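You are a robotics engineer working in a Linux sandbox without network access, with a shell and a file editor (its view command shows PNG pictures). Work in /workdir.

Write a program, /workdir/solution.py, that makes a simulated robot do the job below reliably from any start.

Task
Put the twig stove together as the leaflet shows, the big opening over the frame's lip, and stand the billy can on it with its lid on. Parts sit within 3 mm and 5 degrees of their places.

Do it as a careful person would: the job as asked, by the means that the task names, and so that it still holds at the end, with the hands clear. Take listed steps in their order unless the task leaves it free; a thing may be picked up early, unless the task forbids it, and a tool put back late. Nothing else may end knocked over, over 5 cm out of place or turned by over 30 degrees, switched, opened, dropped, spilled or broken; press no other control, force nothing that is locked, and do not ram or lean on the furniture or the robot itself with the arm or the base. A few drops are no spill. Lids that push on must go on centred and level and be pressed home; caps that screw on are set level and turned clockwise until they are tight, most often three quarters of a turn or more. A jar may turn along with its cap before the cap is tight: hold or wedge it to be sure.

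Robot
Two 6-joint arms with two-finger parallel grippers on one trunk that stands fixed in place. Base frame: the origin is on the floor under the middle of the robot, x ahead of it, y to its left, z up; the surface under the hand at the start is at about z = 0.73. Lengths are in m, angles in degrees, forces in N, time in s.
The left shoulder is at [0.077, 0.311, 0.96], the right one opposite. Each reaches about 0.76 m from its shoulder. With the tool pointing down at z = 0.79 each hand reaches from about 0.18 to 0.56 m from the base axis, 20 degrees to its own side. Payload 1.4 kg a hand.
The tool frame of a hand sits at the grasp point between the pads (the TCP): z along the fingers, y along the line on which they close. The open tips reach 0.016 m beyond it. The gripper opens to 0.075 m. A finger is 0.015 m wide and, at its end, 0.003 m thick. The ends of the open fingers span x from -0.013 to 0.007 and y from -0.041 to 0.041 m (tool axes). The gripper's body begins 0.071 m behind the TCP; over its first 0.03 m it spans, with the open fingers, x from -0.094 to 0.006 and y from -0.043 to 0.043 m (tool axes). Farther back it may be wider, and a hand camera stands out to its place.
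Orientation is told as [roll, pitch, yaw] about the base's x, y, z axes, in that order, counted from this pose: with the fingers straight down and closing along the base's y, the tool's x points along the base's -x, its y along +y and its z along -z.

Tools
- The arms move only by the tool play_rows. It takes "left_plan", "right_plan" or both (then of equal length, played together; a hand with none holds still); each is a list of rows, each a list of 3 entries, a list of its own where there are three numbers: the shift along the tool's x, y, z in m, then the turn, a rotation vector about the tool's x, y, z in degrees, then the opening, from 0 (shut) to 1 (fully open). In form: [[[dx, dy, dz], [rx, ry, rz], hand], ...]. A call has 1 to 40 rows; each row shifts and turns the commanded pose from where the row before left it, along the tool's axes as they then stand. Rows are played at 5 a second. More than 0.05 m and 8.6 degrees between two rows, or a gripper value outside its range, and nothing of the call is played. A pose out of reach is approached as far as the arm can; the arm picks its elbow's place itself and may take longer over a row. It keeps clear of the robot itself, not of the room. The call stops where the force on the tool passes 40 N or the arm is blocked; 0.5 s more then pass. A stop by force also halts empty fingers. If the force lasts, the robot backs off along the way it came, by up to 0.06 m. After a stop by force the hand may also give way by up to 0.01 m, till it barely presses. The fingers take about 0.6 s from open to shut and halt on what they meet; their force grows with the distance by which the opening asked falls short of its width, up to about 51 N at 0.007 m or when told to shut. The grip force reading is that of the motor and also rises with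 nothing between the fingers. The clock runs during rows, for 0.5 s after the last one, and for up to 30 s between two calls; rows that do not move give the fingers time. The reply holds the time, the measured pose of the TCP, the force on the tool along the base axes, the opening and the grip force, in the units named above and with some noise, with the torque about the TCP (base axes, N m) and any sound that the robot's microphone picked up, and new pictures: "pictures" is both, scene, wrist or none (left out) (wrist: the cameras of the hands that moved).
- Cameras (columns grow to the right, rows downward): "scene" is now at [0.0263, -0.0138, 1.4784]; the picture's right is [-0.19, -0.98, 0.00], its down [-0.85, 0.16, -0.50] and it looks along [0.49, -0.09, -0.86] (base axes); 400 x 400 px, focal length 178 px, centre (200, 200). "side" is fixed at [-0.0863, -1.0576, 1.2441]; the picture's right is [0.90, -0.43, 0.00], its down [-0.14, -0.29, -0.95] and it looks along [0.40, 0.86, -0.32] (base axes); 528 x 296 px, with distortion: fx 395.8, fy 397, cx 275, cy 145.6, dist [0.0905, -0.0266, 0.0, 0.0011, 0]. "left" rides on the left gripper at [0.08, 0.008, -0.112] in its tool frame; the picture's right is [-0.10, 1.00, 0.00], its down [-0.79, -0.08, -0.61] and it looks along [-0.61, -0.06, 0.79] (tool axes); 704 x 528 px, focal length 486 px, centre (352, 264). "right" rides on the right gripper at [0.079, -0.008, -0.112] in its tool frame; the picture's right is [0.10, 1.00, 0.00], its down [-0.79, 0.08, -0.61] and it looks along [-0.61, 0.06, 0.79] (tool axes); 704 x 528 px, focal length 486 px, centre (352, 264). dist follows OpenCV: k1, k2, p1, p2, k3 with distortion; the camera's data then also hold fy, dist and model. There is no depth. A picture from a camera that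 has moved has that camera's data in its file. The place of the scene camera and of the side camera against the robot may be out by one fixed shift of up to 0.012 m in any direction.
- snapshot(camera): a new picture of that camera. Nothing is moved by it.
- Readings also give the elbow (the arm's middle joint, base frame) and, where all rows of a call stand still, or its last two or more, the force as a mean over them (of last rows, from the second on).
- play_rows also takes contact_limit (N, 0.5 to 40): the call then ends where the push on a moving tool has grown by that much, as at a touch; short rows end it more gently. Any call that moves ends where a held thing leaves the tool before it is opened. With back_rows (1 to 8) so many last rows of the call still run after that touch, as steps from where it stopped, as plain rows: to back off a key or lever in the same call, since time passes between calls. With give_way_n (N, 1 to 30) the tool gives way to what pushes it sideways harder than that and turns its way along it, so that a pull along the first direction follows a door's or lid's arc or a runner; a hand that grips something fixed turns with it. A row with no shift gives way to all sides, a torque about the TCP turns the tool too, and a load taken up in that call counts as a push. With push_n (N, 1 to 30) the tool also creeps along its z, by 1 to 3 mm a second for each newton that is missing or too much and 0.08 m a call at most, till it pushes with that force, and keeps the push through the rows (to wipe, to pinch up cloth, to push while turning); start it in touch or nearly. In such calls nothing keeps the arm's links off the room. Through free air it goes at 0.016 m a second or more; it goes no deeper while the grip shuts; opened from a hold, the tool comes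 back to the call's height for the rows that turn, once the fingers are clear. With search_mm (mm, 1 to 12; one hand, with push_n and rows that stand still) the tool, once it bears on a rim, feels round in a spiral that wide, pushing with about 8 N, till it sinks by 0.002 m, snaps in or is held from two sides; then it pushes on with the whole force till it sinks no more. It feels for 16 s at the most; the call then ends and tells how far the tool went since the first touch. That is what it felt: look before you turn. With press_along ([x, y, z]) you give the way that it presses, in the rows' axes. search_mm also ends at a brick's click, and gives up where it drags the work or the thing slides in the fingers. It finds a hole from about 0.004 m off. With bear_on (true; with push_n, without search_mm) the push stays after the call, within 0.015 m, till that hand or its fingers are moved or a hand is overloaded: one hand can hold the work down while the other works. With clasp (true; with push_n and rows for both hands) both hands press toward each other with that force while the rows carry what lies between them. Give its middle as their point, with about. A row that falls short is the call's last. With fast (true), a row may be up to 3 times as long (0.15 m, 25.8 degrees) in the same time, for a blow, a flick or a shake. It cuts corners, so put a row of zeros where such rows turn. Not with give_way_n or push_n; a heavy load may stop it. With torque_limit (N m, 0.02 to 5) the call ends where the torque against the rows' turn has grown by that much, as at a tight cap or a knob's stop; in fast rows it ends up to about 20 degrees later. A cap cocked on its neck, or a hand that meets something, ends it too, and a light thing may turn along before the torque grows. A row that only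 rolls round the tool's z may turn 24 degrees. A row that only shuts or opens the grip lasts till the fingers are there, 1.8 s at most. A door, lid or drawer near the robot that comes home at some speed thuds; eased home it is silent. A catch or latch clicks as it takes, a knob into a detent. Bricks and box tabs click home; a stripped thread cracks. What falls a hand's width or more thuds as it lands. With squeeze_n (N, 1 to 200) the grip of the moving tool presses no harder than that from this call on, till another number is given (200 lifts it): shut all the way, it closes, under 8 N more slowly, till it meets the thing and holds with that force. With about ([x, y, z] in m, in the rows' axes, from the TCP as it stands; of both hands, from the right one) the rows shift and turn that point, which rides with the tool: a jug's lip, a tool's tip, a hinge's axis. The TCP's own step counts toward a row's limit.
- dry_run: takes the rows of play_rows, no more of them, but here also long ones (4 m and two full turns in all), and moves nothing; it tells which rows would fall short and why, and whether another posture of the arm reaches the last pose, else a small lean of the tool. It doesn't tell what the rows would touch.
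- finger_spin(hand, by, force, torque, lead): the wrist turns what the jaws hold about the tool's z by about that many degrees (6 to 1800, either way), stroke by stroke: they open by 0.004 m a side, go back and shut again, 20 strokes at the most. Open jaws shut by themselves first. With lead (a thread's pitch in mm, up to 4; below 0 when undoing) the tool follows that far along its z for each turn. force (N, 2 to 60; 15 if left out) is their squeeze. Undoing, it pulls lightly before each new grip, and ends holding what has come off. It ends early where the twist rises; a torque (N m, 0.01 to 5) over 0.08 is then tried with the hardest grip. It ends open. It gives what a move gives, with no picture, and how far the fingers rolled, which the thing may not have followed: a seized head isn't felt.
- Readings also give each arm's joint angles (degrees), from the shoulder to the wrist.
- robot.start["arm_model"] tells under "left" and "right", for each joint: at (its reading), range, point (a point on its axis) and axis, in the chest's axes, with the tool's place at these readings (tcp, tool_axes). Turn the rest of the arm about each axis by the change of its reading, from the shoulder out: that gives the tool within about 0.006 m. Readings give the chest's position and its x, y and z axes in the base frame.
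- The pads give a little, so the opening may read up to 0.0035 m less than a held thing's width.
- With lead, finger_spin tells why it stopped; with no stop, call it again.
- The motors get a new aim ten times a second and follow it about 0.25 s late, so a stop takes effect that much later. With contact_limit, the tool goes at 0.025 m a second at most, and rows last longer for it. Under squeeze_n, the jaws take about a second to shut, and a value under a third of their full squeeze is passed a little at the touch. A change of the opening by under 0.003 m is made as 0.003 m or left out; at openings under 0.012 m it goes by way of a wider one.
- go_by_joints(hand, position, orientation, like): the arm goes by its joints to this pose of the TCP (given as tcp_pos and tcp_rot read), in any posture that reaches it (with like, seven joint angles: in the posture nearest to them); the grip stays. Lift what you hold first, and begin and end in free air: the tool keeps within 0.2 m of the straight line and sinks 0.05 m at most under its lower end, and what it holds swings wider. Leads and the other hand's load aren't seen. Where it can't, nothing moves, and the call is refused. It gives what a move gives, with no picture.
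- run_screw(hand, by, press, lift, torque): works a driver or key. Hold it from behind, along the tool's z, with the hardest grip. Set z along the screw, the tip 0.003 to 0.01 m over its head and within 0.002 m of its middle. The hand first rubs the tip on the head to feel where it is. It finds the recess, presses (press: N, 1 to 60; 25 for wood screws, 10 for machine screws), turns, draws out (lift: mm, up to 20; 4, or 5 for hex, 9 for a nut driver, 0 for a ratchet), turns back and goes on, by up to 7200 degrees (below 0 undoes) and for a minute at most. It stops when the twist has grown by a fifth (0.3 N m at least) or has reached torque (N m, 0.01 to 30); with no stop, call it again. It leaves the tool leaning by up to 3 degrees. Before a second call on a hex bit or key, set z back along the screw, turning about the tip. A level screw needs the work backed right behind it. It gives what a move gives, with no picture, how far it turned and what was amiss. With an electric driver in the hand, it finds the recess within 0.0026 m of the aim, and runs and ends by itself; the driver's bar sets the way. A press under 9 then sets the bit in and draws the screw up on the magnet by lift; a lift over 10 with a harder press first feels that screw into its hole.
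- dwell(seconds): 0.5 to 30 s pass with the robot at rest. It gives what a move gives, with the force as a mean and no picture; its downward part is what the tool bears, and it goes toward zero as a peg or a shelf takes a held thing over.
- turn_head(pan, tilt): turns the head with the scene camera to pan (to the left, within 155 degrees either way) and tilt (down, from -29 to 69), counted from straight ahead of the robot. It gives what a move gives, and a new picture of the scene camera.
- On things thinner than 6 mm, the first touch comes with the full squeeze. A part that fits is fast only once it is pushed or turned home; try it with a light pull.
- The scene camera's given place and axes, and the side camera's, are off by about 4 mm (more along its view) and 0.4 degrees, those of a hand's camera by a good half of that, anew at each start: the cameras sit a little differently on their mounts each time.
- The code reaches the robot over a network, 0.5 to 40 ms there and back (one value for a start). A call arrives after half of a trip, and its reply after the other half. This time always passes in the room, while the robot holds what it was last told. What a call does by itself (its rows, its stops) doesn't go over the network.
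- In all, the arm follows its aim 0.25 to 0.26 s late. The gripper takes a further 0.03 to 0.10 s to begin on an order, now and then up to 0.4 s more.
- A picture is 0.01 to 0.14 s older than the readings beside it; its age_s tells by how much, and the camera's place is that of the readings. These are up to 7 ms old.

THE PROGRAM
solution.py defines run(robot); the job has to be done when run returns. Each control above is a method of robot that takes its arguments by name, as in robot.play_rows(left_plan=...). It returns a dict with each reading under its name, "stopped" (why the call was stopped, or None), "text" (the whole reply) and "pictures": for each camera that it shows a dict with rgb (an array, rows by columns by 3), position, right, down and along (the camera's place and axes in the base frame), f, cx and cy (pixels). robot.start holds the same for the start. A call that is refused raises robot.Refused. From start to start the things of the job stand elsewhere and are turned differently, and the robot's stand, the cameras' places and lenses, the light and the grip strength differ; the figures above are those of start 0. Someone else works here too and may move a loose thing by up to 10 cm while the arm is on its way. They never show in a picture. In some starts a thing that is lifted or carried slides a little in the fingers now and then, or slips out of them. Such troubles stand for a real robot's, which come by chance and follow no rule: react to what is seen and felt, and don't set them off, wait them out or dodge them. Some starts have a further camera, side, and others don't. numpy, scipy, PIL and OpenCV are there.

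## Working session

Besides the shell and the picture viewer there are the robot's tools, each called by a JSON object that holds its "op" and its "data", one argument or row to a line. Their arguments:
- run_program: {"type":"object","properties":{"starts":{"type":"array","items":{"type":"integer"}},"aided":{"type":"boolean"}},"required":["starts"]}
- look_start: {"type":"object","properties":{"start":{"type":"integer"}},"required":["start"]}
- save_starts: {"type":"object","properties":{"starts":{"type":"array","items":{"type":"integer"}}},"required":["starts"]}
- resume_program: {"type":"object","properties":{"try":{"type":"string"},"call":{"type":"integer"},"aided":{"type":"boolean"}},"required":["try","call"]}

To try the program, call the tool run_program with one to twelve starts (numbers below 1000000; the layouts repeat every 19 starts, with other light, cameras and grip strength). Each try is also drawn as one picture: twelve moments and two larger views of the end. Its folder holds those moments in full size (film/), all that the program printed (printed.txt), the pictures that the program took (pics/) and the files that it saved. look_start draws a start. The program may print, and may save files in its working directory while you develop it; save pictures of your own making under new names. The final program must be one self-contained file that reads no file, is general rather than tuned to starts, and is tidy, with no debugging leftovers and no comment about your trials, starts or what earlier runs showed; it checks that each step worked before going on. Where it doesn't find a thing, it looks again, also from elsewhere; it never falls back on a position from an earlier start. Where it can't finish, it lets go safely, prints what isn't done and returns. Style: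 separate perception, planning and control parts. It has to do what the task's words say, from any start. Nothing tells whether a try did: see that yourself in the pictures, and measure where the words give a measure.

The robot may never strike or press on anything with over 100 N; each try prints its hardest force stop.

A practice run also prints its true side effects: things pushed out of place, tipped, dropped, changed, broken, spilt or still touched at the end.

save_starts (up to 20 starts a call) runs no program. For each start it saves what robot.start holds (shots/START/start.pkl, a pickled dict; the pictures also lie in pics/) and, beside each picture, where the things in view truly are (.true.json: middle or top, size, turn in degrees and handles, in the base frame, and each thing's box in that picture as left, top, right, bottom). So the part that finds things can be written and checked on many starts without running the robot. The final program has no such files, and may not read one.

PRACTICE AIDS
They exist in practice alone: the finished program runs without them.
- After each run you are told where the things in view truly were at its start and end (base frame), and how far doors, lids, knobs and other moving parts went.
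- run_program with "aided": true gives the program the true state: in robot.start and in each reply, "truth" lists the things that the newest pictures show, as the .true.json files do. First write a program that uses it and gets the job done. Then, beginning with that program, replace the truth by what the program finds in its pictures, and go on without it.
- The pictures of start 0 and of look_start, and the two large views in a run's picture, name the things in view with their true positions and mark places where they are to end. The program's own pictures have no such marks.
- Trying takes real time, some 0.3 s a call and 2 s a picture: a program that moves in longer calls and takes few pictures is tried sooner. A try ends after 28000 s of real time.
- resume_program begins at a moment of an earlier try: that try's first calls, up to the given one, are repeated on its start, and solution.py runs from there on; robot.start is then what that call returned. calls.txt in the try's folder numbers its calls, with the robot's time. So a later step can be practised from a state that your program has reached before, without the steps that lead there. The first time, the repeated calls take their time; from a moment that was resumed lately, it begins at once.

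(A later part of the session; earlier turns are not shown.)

```bash
cd /workdir; ls; wc -l src/*; cat build.sh; cat src/01*; cat src/02*
```

```text
__pycache__
build.sh
dev
pics
runs
shots
solution.py
src
src_v1
start0
tab.py
v
   117 src/01_geometry.py
   114 src/02_kinematics.py
   191 src/03_shapes.py
   182 src/04_vision.py
    55 src/05_survey.py
   316 src/06_world.py
   437 src/07_plan.py
   195 src/08_control.py
   504 src/09_job.py
  2111 total
#!/bin/sh
cd /workdir; cat src/0*.py > solution.py; [ "$1" = final ] || cat dev/hook.py >> solution.py; python3 -c "import ast;ast.parse(open('solution.py').read())"
"""Put the twig stove together and stand the billy can on it, lid on.

Perception  fits edge models of the parts to the hand cameras' pictures and keeps one Kalman filter
            over the places of all things and over the errors of both arms.
Planning    picks the building site, the grips, the views and collision-free paths.
Control     plays paths on the soft arms and trims them by their readings.
The job     takes the leaflet's steps in order and checks each one.

Poses are 4x4 matrices in metres. A small motion is a 6-vector: shift, then rotation vector.
"""
import copy
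import functools
import itertools
from collections import Counter, namedtuple

import cv2
import numpy as np
from scipy.sparse.csgraph import dijkstra
from scipy.spatial import ConvexHull
from scipy.spatial.distance import cdist
from scipy.spatial.transform import Rotation

MM = 0.001
DEG = np.pi / 180
BENCH_Z = 0.73
LEFT, RIGHT = 'left', 'right'


class Failure(Exception):
    """A step that did not work."""


# ======================================================================================================
# Geometry
# ======================================================================================================

def pose(rotation, position):
    result = np.eye(4)
    result[:3, :3], result[:3, 3] = rotation, position
    return result


def shift(x=0.0, y=0.0, z=0.0):
    return pose(np.eye(3), (x, y, z))


def turn(axis, degrees):
    return twist(np.eye(6)[3 + 'xyz'.index(axis)] * degrees * DEG)


def twist(motion):
    """The pose of a small motion, or the poses of many."""
    motion = np.asarray(motion, float)
    result = np.zeros(motion.shape[:-1] + (4, 4))
    result[..., :3, :3] = Rotation.from_rotvec(motion[..., 3:]).as_matrix()
    result[..., :3, 3], result[..., 3, 3] = motion[..., :3], 1
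    return result


def motion_between(a, b):
    """The motion, in a's axes, that takes pose a to pose b."""
    step = inverse(a) @ b
    return np.r_[step[:3, 3], Rotation.from_matrix(step[:3, :3]).as_rotvec()]


def inverse(a):
    return pose(a[:3, :3].T, -a[:3, :3].T @ a[:3, 3])


def apply(a, points):
    return points @ np.swapaxes(a[..., :3, :3], -1, -2) + (a[..., None, :3, 3] if a.ndim > 2 else a[:3, 3])


def adjoint(a):
    """Carries a small motion from a's axes to those that a is given in."""
    result = np.zeros((6, 6))
    result[:3, :3] = result[3:, 3:] = a[:3, :3]
    result[:3, 3:] = np.cross(a[:3, 3], a[:3, :3].T).T
    return result


def line(a, b, count):
    """Poses from a (left out) straight to b."""
    return a @ twist(np.linspace(0, 1, count + 1)[1:, None] * motion_between(a, b))


def gap(a, b):
    """How far apart two poses are, a turn counted by what it does 6 cm from the middle."""
    motion = motion_between(a, b)
    return np.hypot(np.linalg.norm(motion[:3]), 0.06 * np.linalg.norm(motion[3:]))


def raised(a, height):
    return shift(z=height) @ a


def on_bench(x, y, yaw):
    return shift(x, y, BENCH_Z) @ turn('z', yaw)


def yaw_of(a):
    return np.arctan2(a[1, 0], a[0, 0]) / DEG


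def upright(a):
    """The pose on the bench that is nearest to a."""
    return on_bench(*a[:2, 3], yaw_of(a))


def tilt_of(a):
    return np.arccos(np.clip(a[2, 2], -1, 1)) / DEG


def spread(millimetres, degrees):
    """Covariance of a small motion from its standard deviations (one or three of each)."""
    return np.diag(np.r_[np.ones(3) * millimetres * MM, np.ones(3) * degrees * DEG] ** 2)


# ======================================================================================================
# The arms' kinematics and shape
# ======================================================================================================

TOOL_DOWN = np.diag([-1.0, 1.0, -1.0, 1.0])
SHOULDER = {LEFT: np.array([0.06, 0.3, 0.96]), RIGHT: np.array([0.06, -0.3, 0.96])}
SHOULDER_LINK, UPPER_ARM, WRIST_LINK = 0.02, 0.264, 0.074
FOREARM, FOREARM_BEND = np.hypot(0.245, 0.06), np.arctan2(0.06, 0.245)
WRIST_TO_TCP = np.array([0.044, 0.0, 0.1663])
JOINT_LOW = np.array([-100, -40, 21, -88, -86, -118]) * DEG
JOINT_HIGH = np.array([100, 118, 165, 88, 86, 118]) * DEG
FULL_OPENING = 0.075
PAD_MIDDLE = 0.007                                   # ahead of the TCP

Chain = namedtuple('Chain', 'tool points axes')


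def _rotations(axis, angles):
    i, j = (axis + 1) % 3, (axis + 2) % 3
    result = np.zeros(np.shape(angles) + (3, 3))
    result[..., axis, axis] = 1
    result[..., i, i] = result[..., j, j] = np.cos(angles)
    result[..., j, i], result[..., i, j] = np.sin(angles), -np.sin(angles)
    return result


def _turned(x, y, angle):
    cos, sin = np.cos(angle), np.sin(angle)
    return cos * x - sin * y, sin * x + cos * y


def _span(elbow):
    return np.sqrt(UPPER_ARM ** 2 + FOREARM ** 2 + 2 * UPPER_ARM * FOREARM * np.cos(elbow - FOREARM_BEND))


def forward(side, joints):
    """Tool pose, joint points and joint axes for one or many sets of six joint angles."""
    swing, shoulder, elbow, pitch, bend, roll = np.moveaxis(joints, -1, 0)
    base = _rotations(2, swing)
    upper = base @ _rotations(1, shoulder)
    fore = base @ _rotations(1, shoulder + elbow - FOREARM_BEND)
    link = base @ _rotations(1, shoulder + elbow + pitch - np.pi)
    wrist = link @ _rotations(0, bend)
    points = [SHOULDER[side] + 0 * base[..., 0]]
    for step in (SHOULDER_LINK * base[..., 0], UPPER_ARM * upper[..., 2], FOREARM * fore[..., 2],
                 -WRIST_LINK * link[..., 2], 0):
        points.append(points[-1] + step)
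    tool = np.zeros(np.shape(swing) + (4, 4))
    tool[..., :3, :3] = wrist @ _rotations(2, roll) @ TOOL_DOWN[:3, :3]
    tool[..., :3, 3], tool[..., 3, 3] = points[-1] + tool[..., :3, :3] @ WRIST_TO_TCP, 1
    axes = [base[..., 2], base[..., 1], base[..., 1], base[..., 1], link[..., 0], wrist[..., 2]]
    return Chain(tool, np.stack(points, -2), np.stack(axes, -2))


def backward(side, tool, offset=0.0):
    """Joint angles for one or many tool poses, and their slack (below 0: out of reach).

    The slack is the least of the degrees left to the limits of joints that read offset too low, and of
    the stretch left in the arm, counted in steps of 1.5 mm.
    """
    wrist = tool[..., :3, 3] - tool[..., :3, :3] @ WRIST_TO_TCP - SHOULDER[side]
    swing = np.arctan2(wrist[..., 1], wrist[..., 0])
    (xx, xy), (zx, zy) = (_turned(tool[..., 0, k], tool[..., 1, k], -swing) for k in (0, 2))
    bend, lean = np.arcsin(np.clip(zy, -1, 1)), np.arctan2(-zx, -tool[..., 2, 2])
    xz, xx = _turned(tool[..., 2, 0], xx, -lean)
    roll = np.arctan2(-_turned(xy, xz, -bend)[0], -xx)
    out = np.hypot(wrist[..., 0], wrist[..., 1]) - SHOULDER_LINK + WRIST_LINK * np.sin(lean)
    up = wrist[..., 2] + WRIST_LINK * np.cos(lean)
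    span = np.hypot(out, up)
    fold = np.arccos(np.clip((span ** 2 - UPPER_ARM ** 2 - FOREARM ** 2) / (2 * UPPER_ARM * FOREARM), -1, 1))
    shoulder = np.arctan2(out, up) - np.arctan2(FOREARM * np.sin(fold), UPPER_ARM + FOREARM * np.cos(fold))
    elbow = fold + FOREARM_BEND
    joints = np.stack([swing, shoulder, elbow, lean - shoulder - elbow + np.pi, bend, roll], -1)
    read = joints - offset
    slack = np.minimum(read - JOINT_LOW, JOINT_HIGH - read).min(-1) / DEG
    stretch = _span(JOINT_LOW[2]) - _span(read[..., 2]) - np.maximum(span - UPPER_ARM - FOREARM, 0)
    return joints, np.minimum(slack, stretch / (1.5 * MM))


def jacobian(side, joints):
    """The tool's small motion, in base axes about the base's origin, for each joint's turn."""
    chain = forward(side, joints)
    return np.hstack([np.cross(chain.points, chain.axes), chain.axes]).T


def gravity_levers(side, joints):
    """The lever with which the arm's own weight turns each joint."""
    chain = forward(side, joints)
    hand = apply(chain.tool, np.array([[-0.04, 0.0, -0.12]]))
    forearm = chain.points[..., 2:4, :].mean(-2, keepdims=True)
    middles = hand + np.array([0, 0.4, 0.4, 0, 0, 0])[:, None] * (forearm - hand)
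    return (np.cross(middles - chain.points, (0, 0, -1)) * chain.axes).sum(-1)


FINGER_BALLS = np.array([(0, 2, 12, 4), (-1, 3, 3, 6), (-3, 4, -8, 8), (-4, 5, -20, 10), (-3, 7, -35, 11),
                         (-20, 6, -33, 10), (-4, 9, -53, 13), (-28, 9, -51, 13), (-54, 8, -56, 12),
                         (-80, 8, -62, 12)]) * MM
HAND_BALLS = np.array([(x, y, -77, 19) for x in (-8, -44, -80) for y in (-30, 0, 30)]
                      + [(-44, 0, z, 35) for z in (-105, -135, -166, -190)]
                      + [(88, 0, -123, 31), (50, 0, -123, 14), (10, 0, -123, 14)]) * MM


def arm_balls(side, joints, opening, load=()):
    """Centres and radii of balls that stand for an arm in one or many postures; load is in tool axes."""
    chain = forward(side, joints)
    finger = FINGER_BALLS + (0, opening * FULL_OPENING / 2, 0, 0)
    hand = np.vstack([finger, finger * (1, -1, 1, 1), HAND_BALLS, np.reshape(load, (-1, 4))])
    elbow, wrist, centre = (chain.points[..., k, :] for k in (2, 3, 4))
    links = [elbow + (wrist - elbow) * t for t in (0, 0.25, 0.5, 0.75, 1)]
    links.append(centre + 0.056 * chain.axes[..., 4, :])
    centres = np.concatenate([apply(chain.tool, hand[:, :3]), np.stack(links, -2)], -2)
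    return centres, np.r_[hand[:, 3], 0.06, 0.05, 0.045, 0.045, 0.042, 0.04]
```

```bash
cd /workdir; cat src/03*; cat src/06*
```

```text
# ======================================================================================================
# The kit: shapes (in mm here, in m once built) and the places that the leaflet shows
# ======================================================================================================

Mark = namedtuple('Mark', 'shape turns rest')


class Shape:
    """A thing's edges for the cameras, and its bulk for sight lines and clearance."""

    def __init__(self, symmetry=1, sheet=False):
        self.symmetry, self.sheet, self.mark = symmetry, sheet, None
        self.points, self.directions = np.zeros((0, 3)), np.zeros((0, 3))
        self.boxes, self.rounds = np.zeros((0, 3, 2)), []

    def edges(self, corners, closed=False):
        corners = np.array(list(corners) + list(corners[:1]) * closed, float) * MM
        for a, b in zip(corners, corners[1:]):
            length = np.linalg.norm(b - a)
            count = max(1, round(length / (3 * MM)))
            self.points = np.vstack([self.points, a + (b - a) * (np.arange(count)[:, None] + 0.5) / count])
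            self.directions = np.vstack([self.directions, np.tile((b - a) / length, (count, 1))])

    def circle(self, centre, radius, axes=(0, 1)):
        angles = np.linspace(0, 2 * np.pi, max(12, round(2 * radius)), endpoint=False)[:, None]
        u, v = np.eye(3)[list(axes)]
        outward, along = np.cos(angles) * u + np.sin(angles) * v, np.cos(angles) * v - np.sin(angles) * u
        self.points = np.vstack([self.points, (centre + radius * outward) * MM])
        self.directions = np.vstack([self.directions, along])

    def bulk(self, x, y, z):
        self.boxes = np.vstack([self.boxes, np.sort([[x, y, z]]) * MM])

    def box(self, x, y, z):
        self.bulk(x, y, z)
        plan = [(x[0], y[0]), (x[1], y[0]), (x[1], y[1]), (x[0], y[1])]
        for height in z:
            self.edges([(*corner, height) for corner in plan], closed=True)
        for corner in plan:
            self.edges([(*corner, height) for height in z])

    def cylinder(self, radius, z, hollow=False):
        self.rounds.append((radius * MM, z[0] * MM, z[1] * MM, hollow))
        for height in z:
            self.circle((0, 0, height), radius)

    def marked_box(self, x, y, z, turns):
        """Adds the one box that tells which of so many turns an otherwise regular thing has."""
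        self.mark = Mark(Shape(), turns, copy.copy(self))
        self.mark.shape.box(x, y, z)
        self.box(x, y, z)

    def outline(self, eye):
        """Edge points and their directions, with the flanks of round parts as seen from eye."""
        points, directions = [self.points], [self.directions]
        for radius, low, high, _ in self.rounds:
            heights = np.arange(low + 3 * MM, high - 2 * MM, 2 * MM)[:, None]
            half = np.arccos(radius / max(np.hypot(*eye[:2]), radius))
            for angle in np.arctan2(eye[1], eye[0]) + np.array([-half, half]):
                points.append(radius * np.array([np.cos(angle), np.sin(angle), 0]) + heights * (0, 0, 1))
                directions.append(0 * heights + (0, 0, 1))
        return np.vstack(points), np.vstack(directions)

    def edge_on(self, eye):
        """Whether eye sees too little of a sheet's face to tell its pose."""
        return self.sheet and abs(eye[1]) < 0.2 * np.linalg.norm(eye - self.points.mean(0))

    def hides(self, eye, points):
        """Which points the shape hides from eye."""
        rays = eye - points
        rays[abs(rays) < 1e-9] = 1e-9
        inside = 0.1 * MM
        low = (self.boxes[:, :, 0] + inside - points[:, None]) / rays[:, None]
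        high = (self.boxes[:, :, 1] - inside - points[:, None]) / rays[:, None]
        enter, leave = np.minimum(low, high).max(2), np.maximum(low, high).min(2)
        hidden = ((enter < leave) & (leave > 0) & (enter < 1)).any(1)
        for radius, bottom, top, hollow in self.rounds:
            square = (rays[:, :2] ** 2).sum(1)
            middle = -(rays[:, :2] * points[:, :2]).sum(1) / square
            reach = middle ** 2 - ((points[:, :2] ** 2).sum(1) - (radius - inside) ** 2) / square
            walls = middle + np.sqrt(np.maximum(reach, 0)) * [[-1], [1]]
            ends = np.sort(([[bottom + inside], [top - inside]] - points[:, 2]) / rays[:, 2], 0)
            if hollow:
                met = ((walls > np.maximum(ends[0], 0)) & (walls < np.minimum(ends[1], 1))).any(0)
            else:
                met = np.maximum(np.maximum(walls[0], ends[0]), 0) < np.minimum(np.minimum(walls[1], ends[1]), 1)
            hidden |= met & (reach > 0)
        return hidden

    def distance(self, points):
        """Distance of points from the bulk, below 0 inside it."""
        beyond = [np.maximum(box[:, 0] - points, points - box[:, 1]) for box in self.boxes]
        for radius, bottom, top, hollow in self.rounds:
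            outside = np.hypot(points[..., 0], points[..., 1]) - radius
            beyond.append(np.stack([np.maximum(outside, -outside - 3 * MM) if hollow else outside,
                                    np.maximum(bottom - points[..., 2], points[..., 2] - top)], -1))
        return np.min([np.linalg.norm(np.maximum(b, 0), axis=-1) + np.minimum(b.max(-1), 0) for b in beyond], 0)

    def skeleton(self):
        """Edge points that lie about 16 mm apart."""
        cells = np.round(self.points / (16 * MM))
        outer_first = np.argsort(-np.linalg.norm(self.points - self.points.mean(0), axis=1))
        return self.points[outer_first[np.unique(cells[outer_first], axis=0, return_index=True)[1]]]


def frame_shape():
    shape = Shape()
    shape.box((-62, 62), (-62, 62), (8, 12))
    for a, b in itertools.product((-1, 1), repeat=2):
        shape.bulk((45 * a, 59 * a), (45 * b, 59 * b), (12, 99))
        for x, y in ((59, 59), (59, 45), (45, 59), (45, 45), (45, 50.6), (45, 53.4), (50.6, 45), (53.4, 45)):
            shape.edges([(a * x, b * y, 14), (a * x, b * y, 96)])
        for z in (12, 100):
            shape.edges([(45 * a, 59 * b, z), (59 * a, 59 * b, z), (59 * a, 45 * b, z)])
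    shape.marked_box((-39, 39), (-98, -95), (8, 19.5), turns=4)
    shape.bulk((-39, 39), (-98, -62), (8, 10))
    for x, z in itertools.product((-39, 39), (8, 10)):
        shape.edges([(x, -95, z), (x, -62, z)])
    return shape


def grate_shape():
    shape = Shape(symmetry=2)
    for y in range(-39, 40, 13):
        shape.box((-49, 49), (y - 4, y + 4), (15, 17.5))
    for x in (-41.5, 41.5):
        shape.box((x - 1.5, x + 1.5), (-49, 49), (0, 15))
    shape.box((-3.1, 3.1), (-13, 13), (17.5, 37.6))
    return shape


def plate_shape(feed):
    shape = Shape(symmetry=2, sheet=True)
    notch = ((-4, 100), (-1.7, 97.5), (-1.7, 92), (1.7, 92), (1.7, 97.5), (4, 100))
    top = [] if feed else [(middle + x, z) for middle in (-24, 24) for x, z in notch]
    for y in (-1, 1):
        shape.edges([(x, y, z) for x, z in [(-49.5, 0), (-49.5, 100), *top, (49.5, 100), (49.5, 0)]], closed=True)
        for x, z in itertools.product(range(-32, 33, 16), (11,) if feed else (11, 78)):
            shape.circle((x, y, z), 3.7, axes=(0, 2))
        for a, b in [((-25, 30), (25, 30)), ((-25, 74), (25, 74)), ((-30, 35), (-30, 69)), ((30, 35), (30, 69))] * feed:
            shape.edges([(a[0], y, a[1]), (b[0], y, b[1])])
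    shape.bulk((-49.5, 49.5), (-1, 1), (0, 100))
    return shape


def bar_shape():
    shape = Shape(symmetry=2, sheet=True)
    half = [(55, 0), (58, -6), (64, -6), (64, 24)]
    for y in (-1, 1):
        shape.edges([(x, y, z) for x, z in half + [(-x, z) for x, z in half[::-1]]], closed=True)
    shape.bulk((-64, 64), (-1, 1), (0, 24))
    return shape


def can_shape():
    shape = Shape()
    shape.cylinder(44, (2, 68), hollow=True)
    for z in (3, 68):
        shape.circle((0, 0, z), 41.1)
    shape.marked_box((44, 84.8), (-6.5, 6.5), (46.5, 55.8), turns=24)
    return shape


def lid_shape():
    shape = Shape(symmetry=0)
    shape.cylinder(45, (5, 8))
    shape.cylinder(9.9, (16.5, 29.5))
    return shape


def block_shape(width, depth, height, symmetry):
    shape = Shape(symmetry)
    shape.box((-width / 2, width / 2), (-depth / 2, depth / 2), (0, height))
    return shape


FRAME, GRATE, BAR, CAN, LID = frame_shape(), grate_shape(), bar_shape(), can_shape(), lid_shape()
FEED_PLATE, VENT_PLATE = plate_shape(feed=True), plate_shape(feed=False)
RACK, REST = block_shape(124.8, 189.4, 22, symmetry=1), block_shape(80, 70, 15.6, symmetry=2)

RACK_SLOTS = [shift(0, y * MM, 6 * MM) @ turn('x', 2.4) for y in (-75, -25, 25, 75)]
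REST_SLOTS = [shift(0, y * MM, 7.6 * MM) for y in (-21, 21)]

GRATE_SEAT = shift(z=12 * MM)
FEED_SEAT, *VENT_SEATS = (turn('z', angle) @ shift(0, -52 * MM, 12 * MM) for angle in (0, 90, 180, 270))
BAR_SEATS = [shift(0, y * MM, 104 * MM) for y in (-24, 24)]
CAN_SEAT = shift(z=128 * MM)
LID_SEAT = shift(z=63 * MM)



# ======================================================================================================
# Perception: one Kalman filter over the places of the things and the errors of the arms
# ======================================================================================================

SEEN_WELL, SEEN = 0.62, 0.48                         # share of a model's edge points that meet an edge
FEWEST_POINTS = 35
SURPRISE = 22
FIT_FLOOR, GROUP_FLOOR = spread(0.15, 0.1), spread(1.0, 0.7)
RANGE_ERROR = 0.0025                                 # of a fit, along the line of sight
SEARCH_FLOOR = spread(0.8, 0.6)
PINCHED_FLAT, PINCHED_ROUND = spread((1.5, 0.4, 1.5), (0.6, 1.5, 0.6)), spread((2.5, 1, 2.5), 3.5)
UNKNOWN_PLACE = spread((16, 16, 0.5), (0.15, 0.15, 8))


def on_bench_spread(millimetres, degrees):
    return spread((millimetres, millimetres, 0.01), (0.01, 0.01, degrees))


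def nearest_turn(part, place):
    """Of the poses in which a part looks as it does at place, the nearest to its own."""
    period = 360 / part.shape.symmetry if part.shape.symmetry else 1e-6
    return place @ turn('z', period * round(yaw_of(inverse(place) @ part.pose) / period))


def seat_error(part, base, seat):
    return motion_between(nearest_turn(part, base.pose @ seat), part.pose)


class Body:
    """Something rigid whose pose is estimated against its parent (None: the base frame)."""

    def __init__(self, parent, local, covariance):
        self.parent, self.local, self.prior = parent, local, covariance

    @property
    def pose(self):
        return self.local if self.parent is None else self.parent.pose @ self.local

    def slopes(self):
        return adjoint(self.pose)

    def correct(self, change):
        self.local = self.local @ twist(change)


class Thing(Body):
    """A part of the kit or a holder. It is lost until a hand camera has found it."""

    def __init__(self, name, shape, blob, holder=None, slot=None):
        super().__init__(holder, np.eye(4) if slot is None else slot, spread((1.5, 0.6, 0.5), (1.5, 0.4, 0.5)))
        self.name, self.shape, self.blob, self.lost = name, shape, blob, holder is None
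        self.holder, self.home = holder, slot            # where it is kept: on a holder, or (None) on the bench

    @property
    def root(self):
        return self.parent.root if isinstance(self.parent, Thing) else self

    @property
    def on_bench(self):
        return self.parent is None

    @property
    def in_hand(self):
        return not self.on_bench and self.root is self

    def about_pads(self, covariance):
        """A held thing's covariance from one that is given about the pads, in the tool's axes."""
        carry = adjoint(inverse(self.local) @ shift(z=PAD_MIDDLE))
        return carry @ covariance @ carry.T

    @property
    def slip(self):
        """How far the thing may have shifted when it is not where it is expected."""
        if self.in_hand:
            return self.about_pads(spread((5, 1, 5), (5, 8, 5) if self.shape.rounds else (2, 8, 2)))
        return on_bench_spread(7, 5) if self.on_bench else spread(2.5, 2.5)


class Arm:
    """An arm's readings and how they err: each joint has an offset, sags under weight and has play."""
    OFFSET, SAG, PLAY = slice(0, 6), slice(6, 12), slice(12, 18)
    PLAY_SPREAD = np.array([0.11, 0.14, 0.08, 0.15, 0.1, 0.06]) * DEG
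    parent = None

    def __init__(self, side, tool, picture):
        self.side, self.read, self.opening, self.lens = side, backward(side, tool)[0], 1.0, picture
        self.errors = np.r_[np.zeros(6), np.array([0, 0.7, 1.5, 4.5, 4.5, 0]) * DEG, np.zeros(6)]
        self.prior = np.diag(np.r_[np.array([1, 1.3, 1.3, 2.2, 1.6, 2.2, 0, 0.7, 2, 1.5, 2, 0]) * DEG,
                                   self.PLAY_SPREAD] ** 2)
        self.mount = inverse(tool) @ camera_pose(picture)
        self.tool = Body(self, np.eye(4), spread(2, 0.05))
        self.camera = Body(self.tool, self.mount, spread((1.7, 1.7, 2.5), 0.2))
        self.correct(0)

    def error_at(self, joints):
        errors = self.errors
        return errors[self.OFFSET] + errors[self.SAG] * gravity_levers(self.side, joints) + errors[self.PLAY]

    def solve(self, tools):
        """True joint angles for true poses of the tool, and their slack."""
        return backward(self.side, tools @ inverse(self.tool.local), self.errors[self.OFFSET])

    def slopes(self):
        columns = jacobian(self.side, self.joints)
        return np.hstack([columns, columns * gravity_levers(self.side, self.joints), columns])

    def correct(self, change):
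        self.errors = self.errors + change
        self.joints = self.read + self.error_at(self.read + self.errors[self.OFFSET])
        self.pose = forward(self.side, self.joints).tool


class World:
    """The estimates of all bodies with their joint covariance."""

    def __init__(self, arms, things):
        self.arms, self.things = arms, things
        bodies = [body for arm in arms for body in (arm, arm.tool, arm.camera)] + things
        ends = np.cumsum([len(body.prior) for body in bodies])
        self.index = {body: slice(end - len(body.prior), end) for body, end in zip(bodies, ends)}
        self.covariance = np.zeros((ends[-1], ends[-1]))
        for body in bodies:
            self.loosen(body, body.prior)

    def other(self, arm):
        return self.arms[arm is self.arms[0]]

    def family(self, thing):
        """A thing and all that it carries."""
        return [thing] + [member for child in self.things if child.parent is thing for member in self.family(child)]

    def held(self, arm):
        return next((thing for thing in self.things if thing.parent is arm.tool), None)

    def members(self, things):
        return [(thing.shape, inverse(things[0].pose) @ thing.pose) for thing in things]

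    def scene(self):
        """The poses of the things that are neither lost nor in a hand."""
        return {thing: thing.pose for thing in self.things if thing.root.on_bench and not thing.root.lost}

    def load(self, arm):
        """Balls, in the tool's axes, that stand for what an arm holds."""
        held = self.held(arm)
        points = [apply(held.local @ at, shape.skeleton) for shape, at in self.members(self.family(held))] if held else []
        return np.pad(np.vstack(points + [np.zeros((0, 3))]), ((0, 0), (0, 1)), constant_values=2 * MM)

    def _slopes(self, body, against):
        """How a body's small motion against another, in its own axes, depends on the state."""
        result = np.zeros((6, len(self.covariance)))
        for link, sign in ((body, 1), (against, -1)):
            while link is not None:
                result[:, self.index[link]] += sign * link.slopes()
                link = link.parent
        return adjoint(inverse(body.pose)) @ result

    def doubt(self, body, against):
        slopes = self._slopes(body, against)
        return slopes @ self.covariance @ slopes.T

    def loosen(self, body, covariance):
        self.covariance[self.index[body], self.index[body]] += covariance

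    def put(self, thing, parent, local, covariance):
        """Starts a thing's estimate afresh."""
        thing.parent, thing.local = parent, local
        self.covariance[self.index[thing]] = self.covariance[:, self.index[thing]] = 0
        self.loosen(thing, covariance)

    def attach(self, thing, parent, covariance):
        """From now on a thing goes with this parent; covariance tells how far it may shift as that begins."""
        change = np.eye(len(self.covariance))
        change[self.index[thing]] = self._slopes(thing, parent)
        thing.local, thing.parent = thing.pose if parent is None else inverse(parent.pose) @ thing.pose, parent
        self.covariance = change @ self.covariance @ change.T
        self.loosen(thing, covariance)

    def take_reading(self, arm, tool):
        """Follows an arm to a new reading; the farther a joint has turned, the less is known of its play."""
        read = backward(arm.side, tool)[0]
        travel, arm.read = abs(read - arm.read), read
        kept = np.r_[np.ones(12), np.exp(-travel / (20 * DEG))]
        self.covariance[self.index[arm]] *= kept[:, None]
        self.covariance[:, self.index[arm]] *= kept
        self.loosen(arm, np.diag(np.r_[np.zeros(12), arm.PLAY_SPREAD ** 2 * (1 - np.exp(-travel / (2 * DEG)))]))
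        arm.correct(arm.errors * (kept - 1))

    def pinch(self, arm, part, grip):
        """From now on a part goes with a hand, whose pads have centred it and turned it flat to them."""
        in_plane = motion_between(grip, inverse(part.pose) @ arm.tool.pose) * (1, 0, 1, 0, 1, 0)
        part.parent, part.local = arm.tool, inverse(grip @ twist(in_plane))
        self.put(part, arm.tool, part.local, part.about_pads(PINCHED_ROUND if part.shape.rounds else PINCHED_FLAT))

    def _weighing(self, slopes, information, floor):
        return np.linalg.inv(np.eye(6) + information @ (slopes @ self.covariance @ slopes.T + floor))

    def _update(self, slopes, information, evidence, floor):
        gain = self.covariance @ slopes.T
        weighed = gain @ self._weighing(slopes, information, floor)
        self.covariance = self.covariance - weighed @ information @ gain.T
        self.covariance = (self.covariance + self.covariance.T) / 2
        for body, index in self.index.items():
            body.correct(weighed[index] @ evidence)

    def absorb(self, arm, thing, fit, floor):
        """Takes in a fit. If it is a surprise, the thing is taken to have slipped."""
        evidence = fit.information @ motion_between(inverse(arm.camera.pose) @ thing.pose, fit.pose) + fit.pull
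        off = np.linalg.solve(fit.information + np.linalg.inv(spread(30, 20)), evidence)
        ray = RANGE_ERROR * np.r_[inverse(fit.pose)[:3, 3], 0, 0, 0]
        slopes, floor = self._slopes(thing, arm.camera), floor + np.outer(ray, ray)
        if off @ self._weighing(slopes, fit.information, floor) @ fit.information @ off > SURPRISE:
            self.loosen(thing, thing.slip)
        self._update(slopes, fit.information, evidence, floor)

    def bed(self, part, base, seat, play):
        """Takes in that a part lies in its seat within play, if that agrees with what was seen; tells if so."""
        off = motion_between(part.pose, nearest_turn(part, base.pose @ seat))
        slopes, information = self._slopes(part, base), np.linalg.inv(play)
        agrees = off @ self._weighing(slopes, information, 0) @ information @ off < SURPRISE
        if agrees:
            self._update(slopes, information, information @ off, 0)
        return agrees

    def screen(self, arm, camera, apart):
        """A test of which points (axes of that camera pose) the other arm or things not in apart hide."""
        other = self.other(arm)
        centres, radii = arm_balls(other.side, other.joints, other.opening)
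        centres = apply(inverse(camera), centres)
        solids = [(thing.shape, inverse(thing.pose) @ camera) for thing in self.things
                  if thing not in apart and not thing.root.lost]

        def blocked(points):
            along = np.clip(points @ centres.T / (points ** 2).sum(1, keepdims=True), 0, 1)
            hidden = (np.linalg.norm(along[..., None] * points[:, None] - centres, axis=2) < radii + MM).any(1)
            for shape, place in solids:
                hidden |= shape.hides(place[:3, 3], apply(place, points))
            return hidden

        return blocked

    def shown(self, arm, camera, group, members=None):
        """The edges of a group, or of members in its stead, that a hand camera would see from a pose."""
        return visible_edges(arm.lens, free_view(arm.lens, arm.mount, arm.opening), inverse(camera) @ group[0].pose,
                             members or self.members(group), self.screen(arm, camera, group))


class Sighting:
    """One picture of a hand camera, compared with the world and taken into it."""

    def __init__(self, world, arm, picture):
        self.world, self.arm = world, arm
        world.take_reading(arm, camera_pose(picture) @ inverse(arm.mount))
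        self.photo = Photo(picture, free_view(picture, arm.mount, arm.opening))

    def _in_camera(self, thing):
        return inverse(self.arm.camera.pose) @ thing.pose

    def follow(self, group):
        """The evidence that a rigid group is near its expected place: above 0 for it, below 0 against it."""
        thing, world, photo = group[0], self.world, self.photo
        members, expected = world.members(group), self._in_camera(thing)
        count = len(world.shown(self.arm, self.arm.camera.pose, group).points)
        if count < FEWEST_POINTS:
            return 0.0
        blocked = world.screen(self.arm, self.arm.camera.pose, group)
        near = 3 * world.doubt(thing, self.arm.camera) + SEARCH_FLOOR
        fit, edge_on = photo.match(members, [expected], near, blocked), thing.shape.edge_on(inverse(expected)[:3, 3])
        if fit.share < SEEN_WELL and not edge_on:
            wide = photo.match(members, [expected], near + thing.slip, blocked)
            if wide.share > SEEN_WELL and wide.count > 2 * FEWEST_POINTS and wide.merit > 1.3 * fit.merit + 5:
                fit = wide
        if fit.share < SEEN:
            return (fit.share - SEEN_WELL) * count * (count > 2 * FEWEST_POINTS)
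        if not edge_on and fit.count >= FEWEST_POINTS:
            world.absorb(self.arm, thing, fit, FIT_FLOOR if len(group) == 1 else GROUP_FLOOR)
        return 1.0 if edge_on else (fit.share - CHANCE_HITS) * fit.count

    def check(self, focus):
        """Follows all groups in view, then the things in focus one by one. Tells the evidence for each."""
        evidence = {}
        for root in dict.fromkeys(thing.root for thing in focus + self.world.things if not thing.root.lost):
            group = self.world.family(root)
            evidence[root] = self.follow(group)
            if len(group) > 1 and evidence[root]:
                for thing in group:
                    if (thing in focus or evidence[root] < 0) and (thing is root or evidence[root] > 0):
                        evidence[thing] = max(self.follow([thing]), evidence.get(thing, -np.inf))
        return evidence

    def search(self, thing):
        """Looks for a lost thing on the bench near its guessed place, at any turn; tells if it is there."""
        world, shape, group = self.world, thing.shape, self.world.family(thing)
        count = 24 // shape.symmetry if shape.symmetry else 1
        guesses = [self._in_camera(thing) @ turn('z', 15 * k) for k in range(count)]
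        fit = self.photo.match(world.members(group), guesses, world.doubt(thing, self.arm.camera) + SEARCH_FLOOR,
                               world.screen(self.arm, self.arm.camera.pose, group))
        if fit.share < (SEEN + SEEN_WELL) / 2 or fit.count < 2 * FEWEST_POINTS:
            return False
        world.put(thing, None, upright(self.arm.camera.pose @ fit.pose), UNKNOWN_PLACE)
        world.absorb(self.arm, thing, fit, GROUP_FLOOR)
        return True

    def mark_turn(self, thing):
        """By how many degrees a thing's lip or handle shows turned from where it is expected, or None."""
        mark, place = thing.shape.mark, self._in_camera(thing)
        blocked = self.world.screen(self.arm, self.arm.camera.pose, self.world.family(thing))

        def hidden(points):
            return blocked(points) | mark.rest.hides(inverse(place)[:3, 3], apply(inverse(place), points))

        guesses = [place @ turn('z', 360 * k / mark.turns) for k in range(mark.turns)]
        play = spread(0.8, (0.4, 0.4, 0.3 * mark.turns))
        fit = self.photo.match([(mark.shape, np.eye(4))], guesses, play, hidden)
        return yaw_of(inverse(place) @ fit.pose) if fit.share > SEEN and fit.merit > 6 else None
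```

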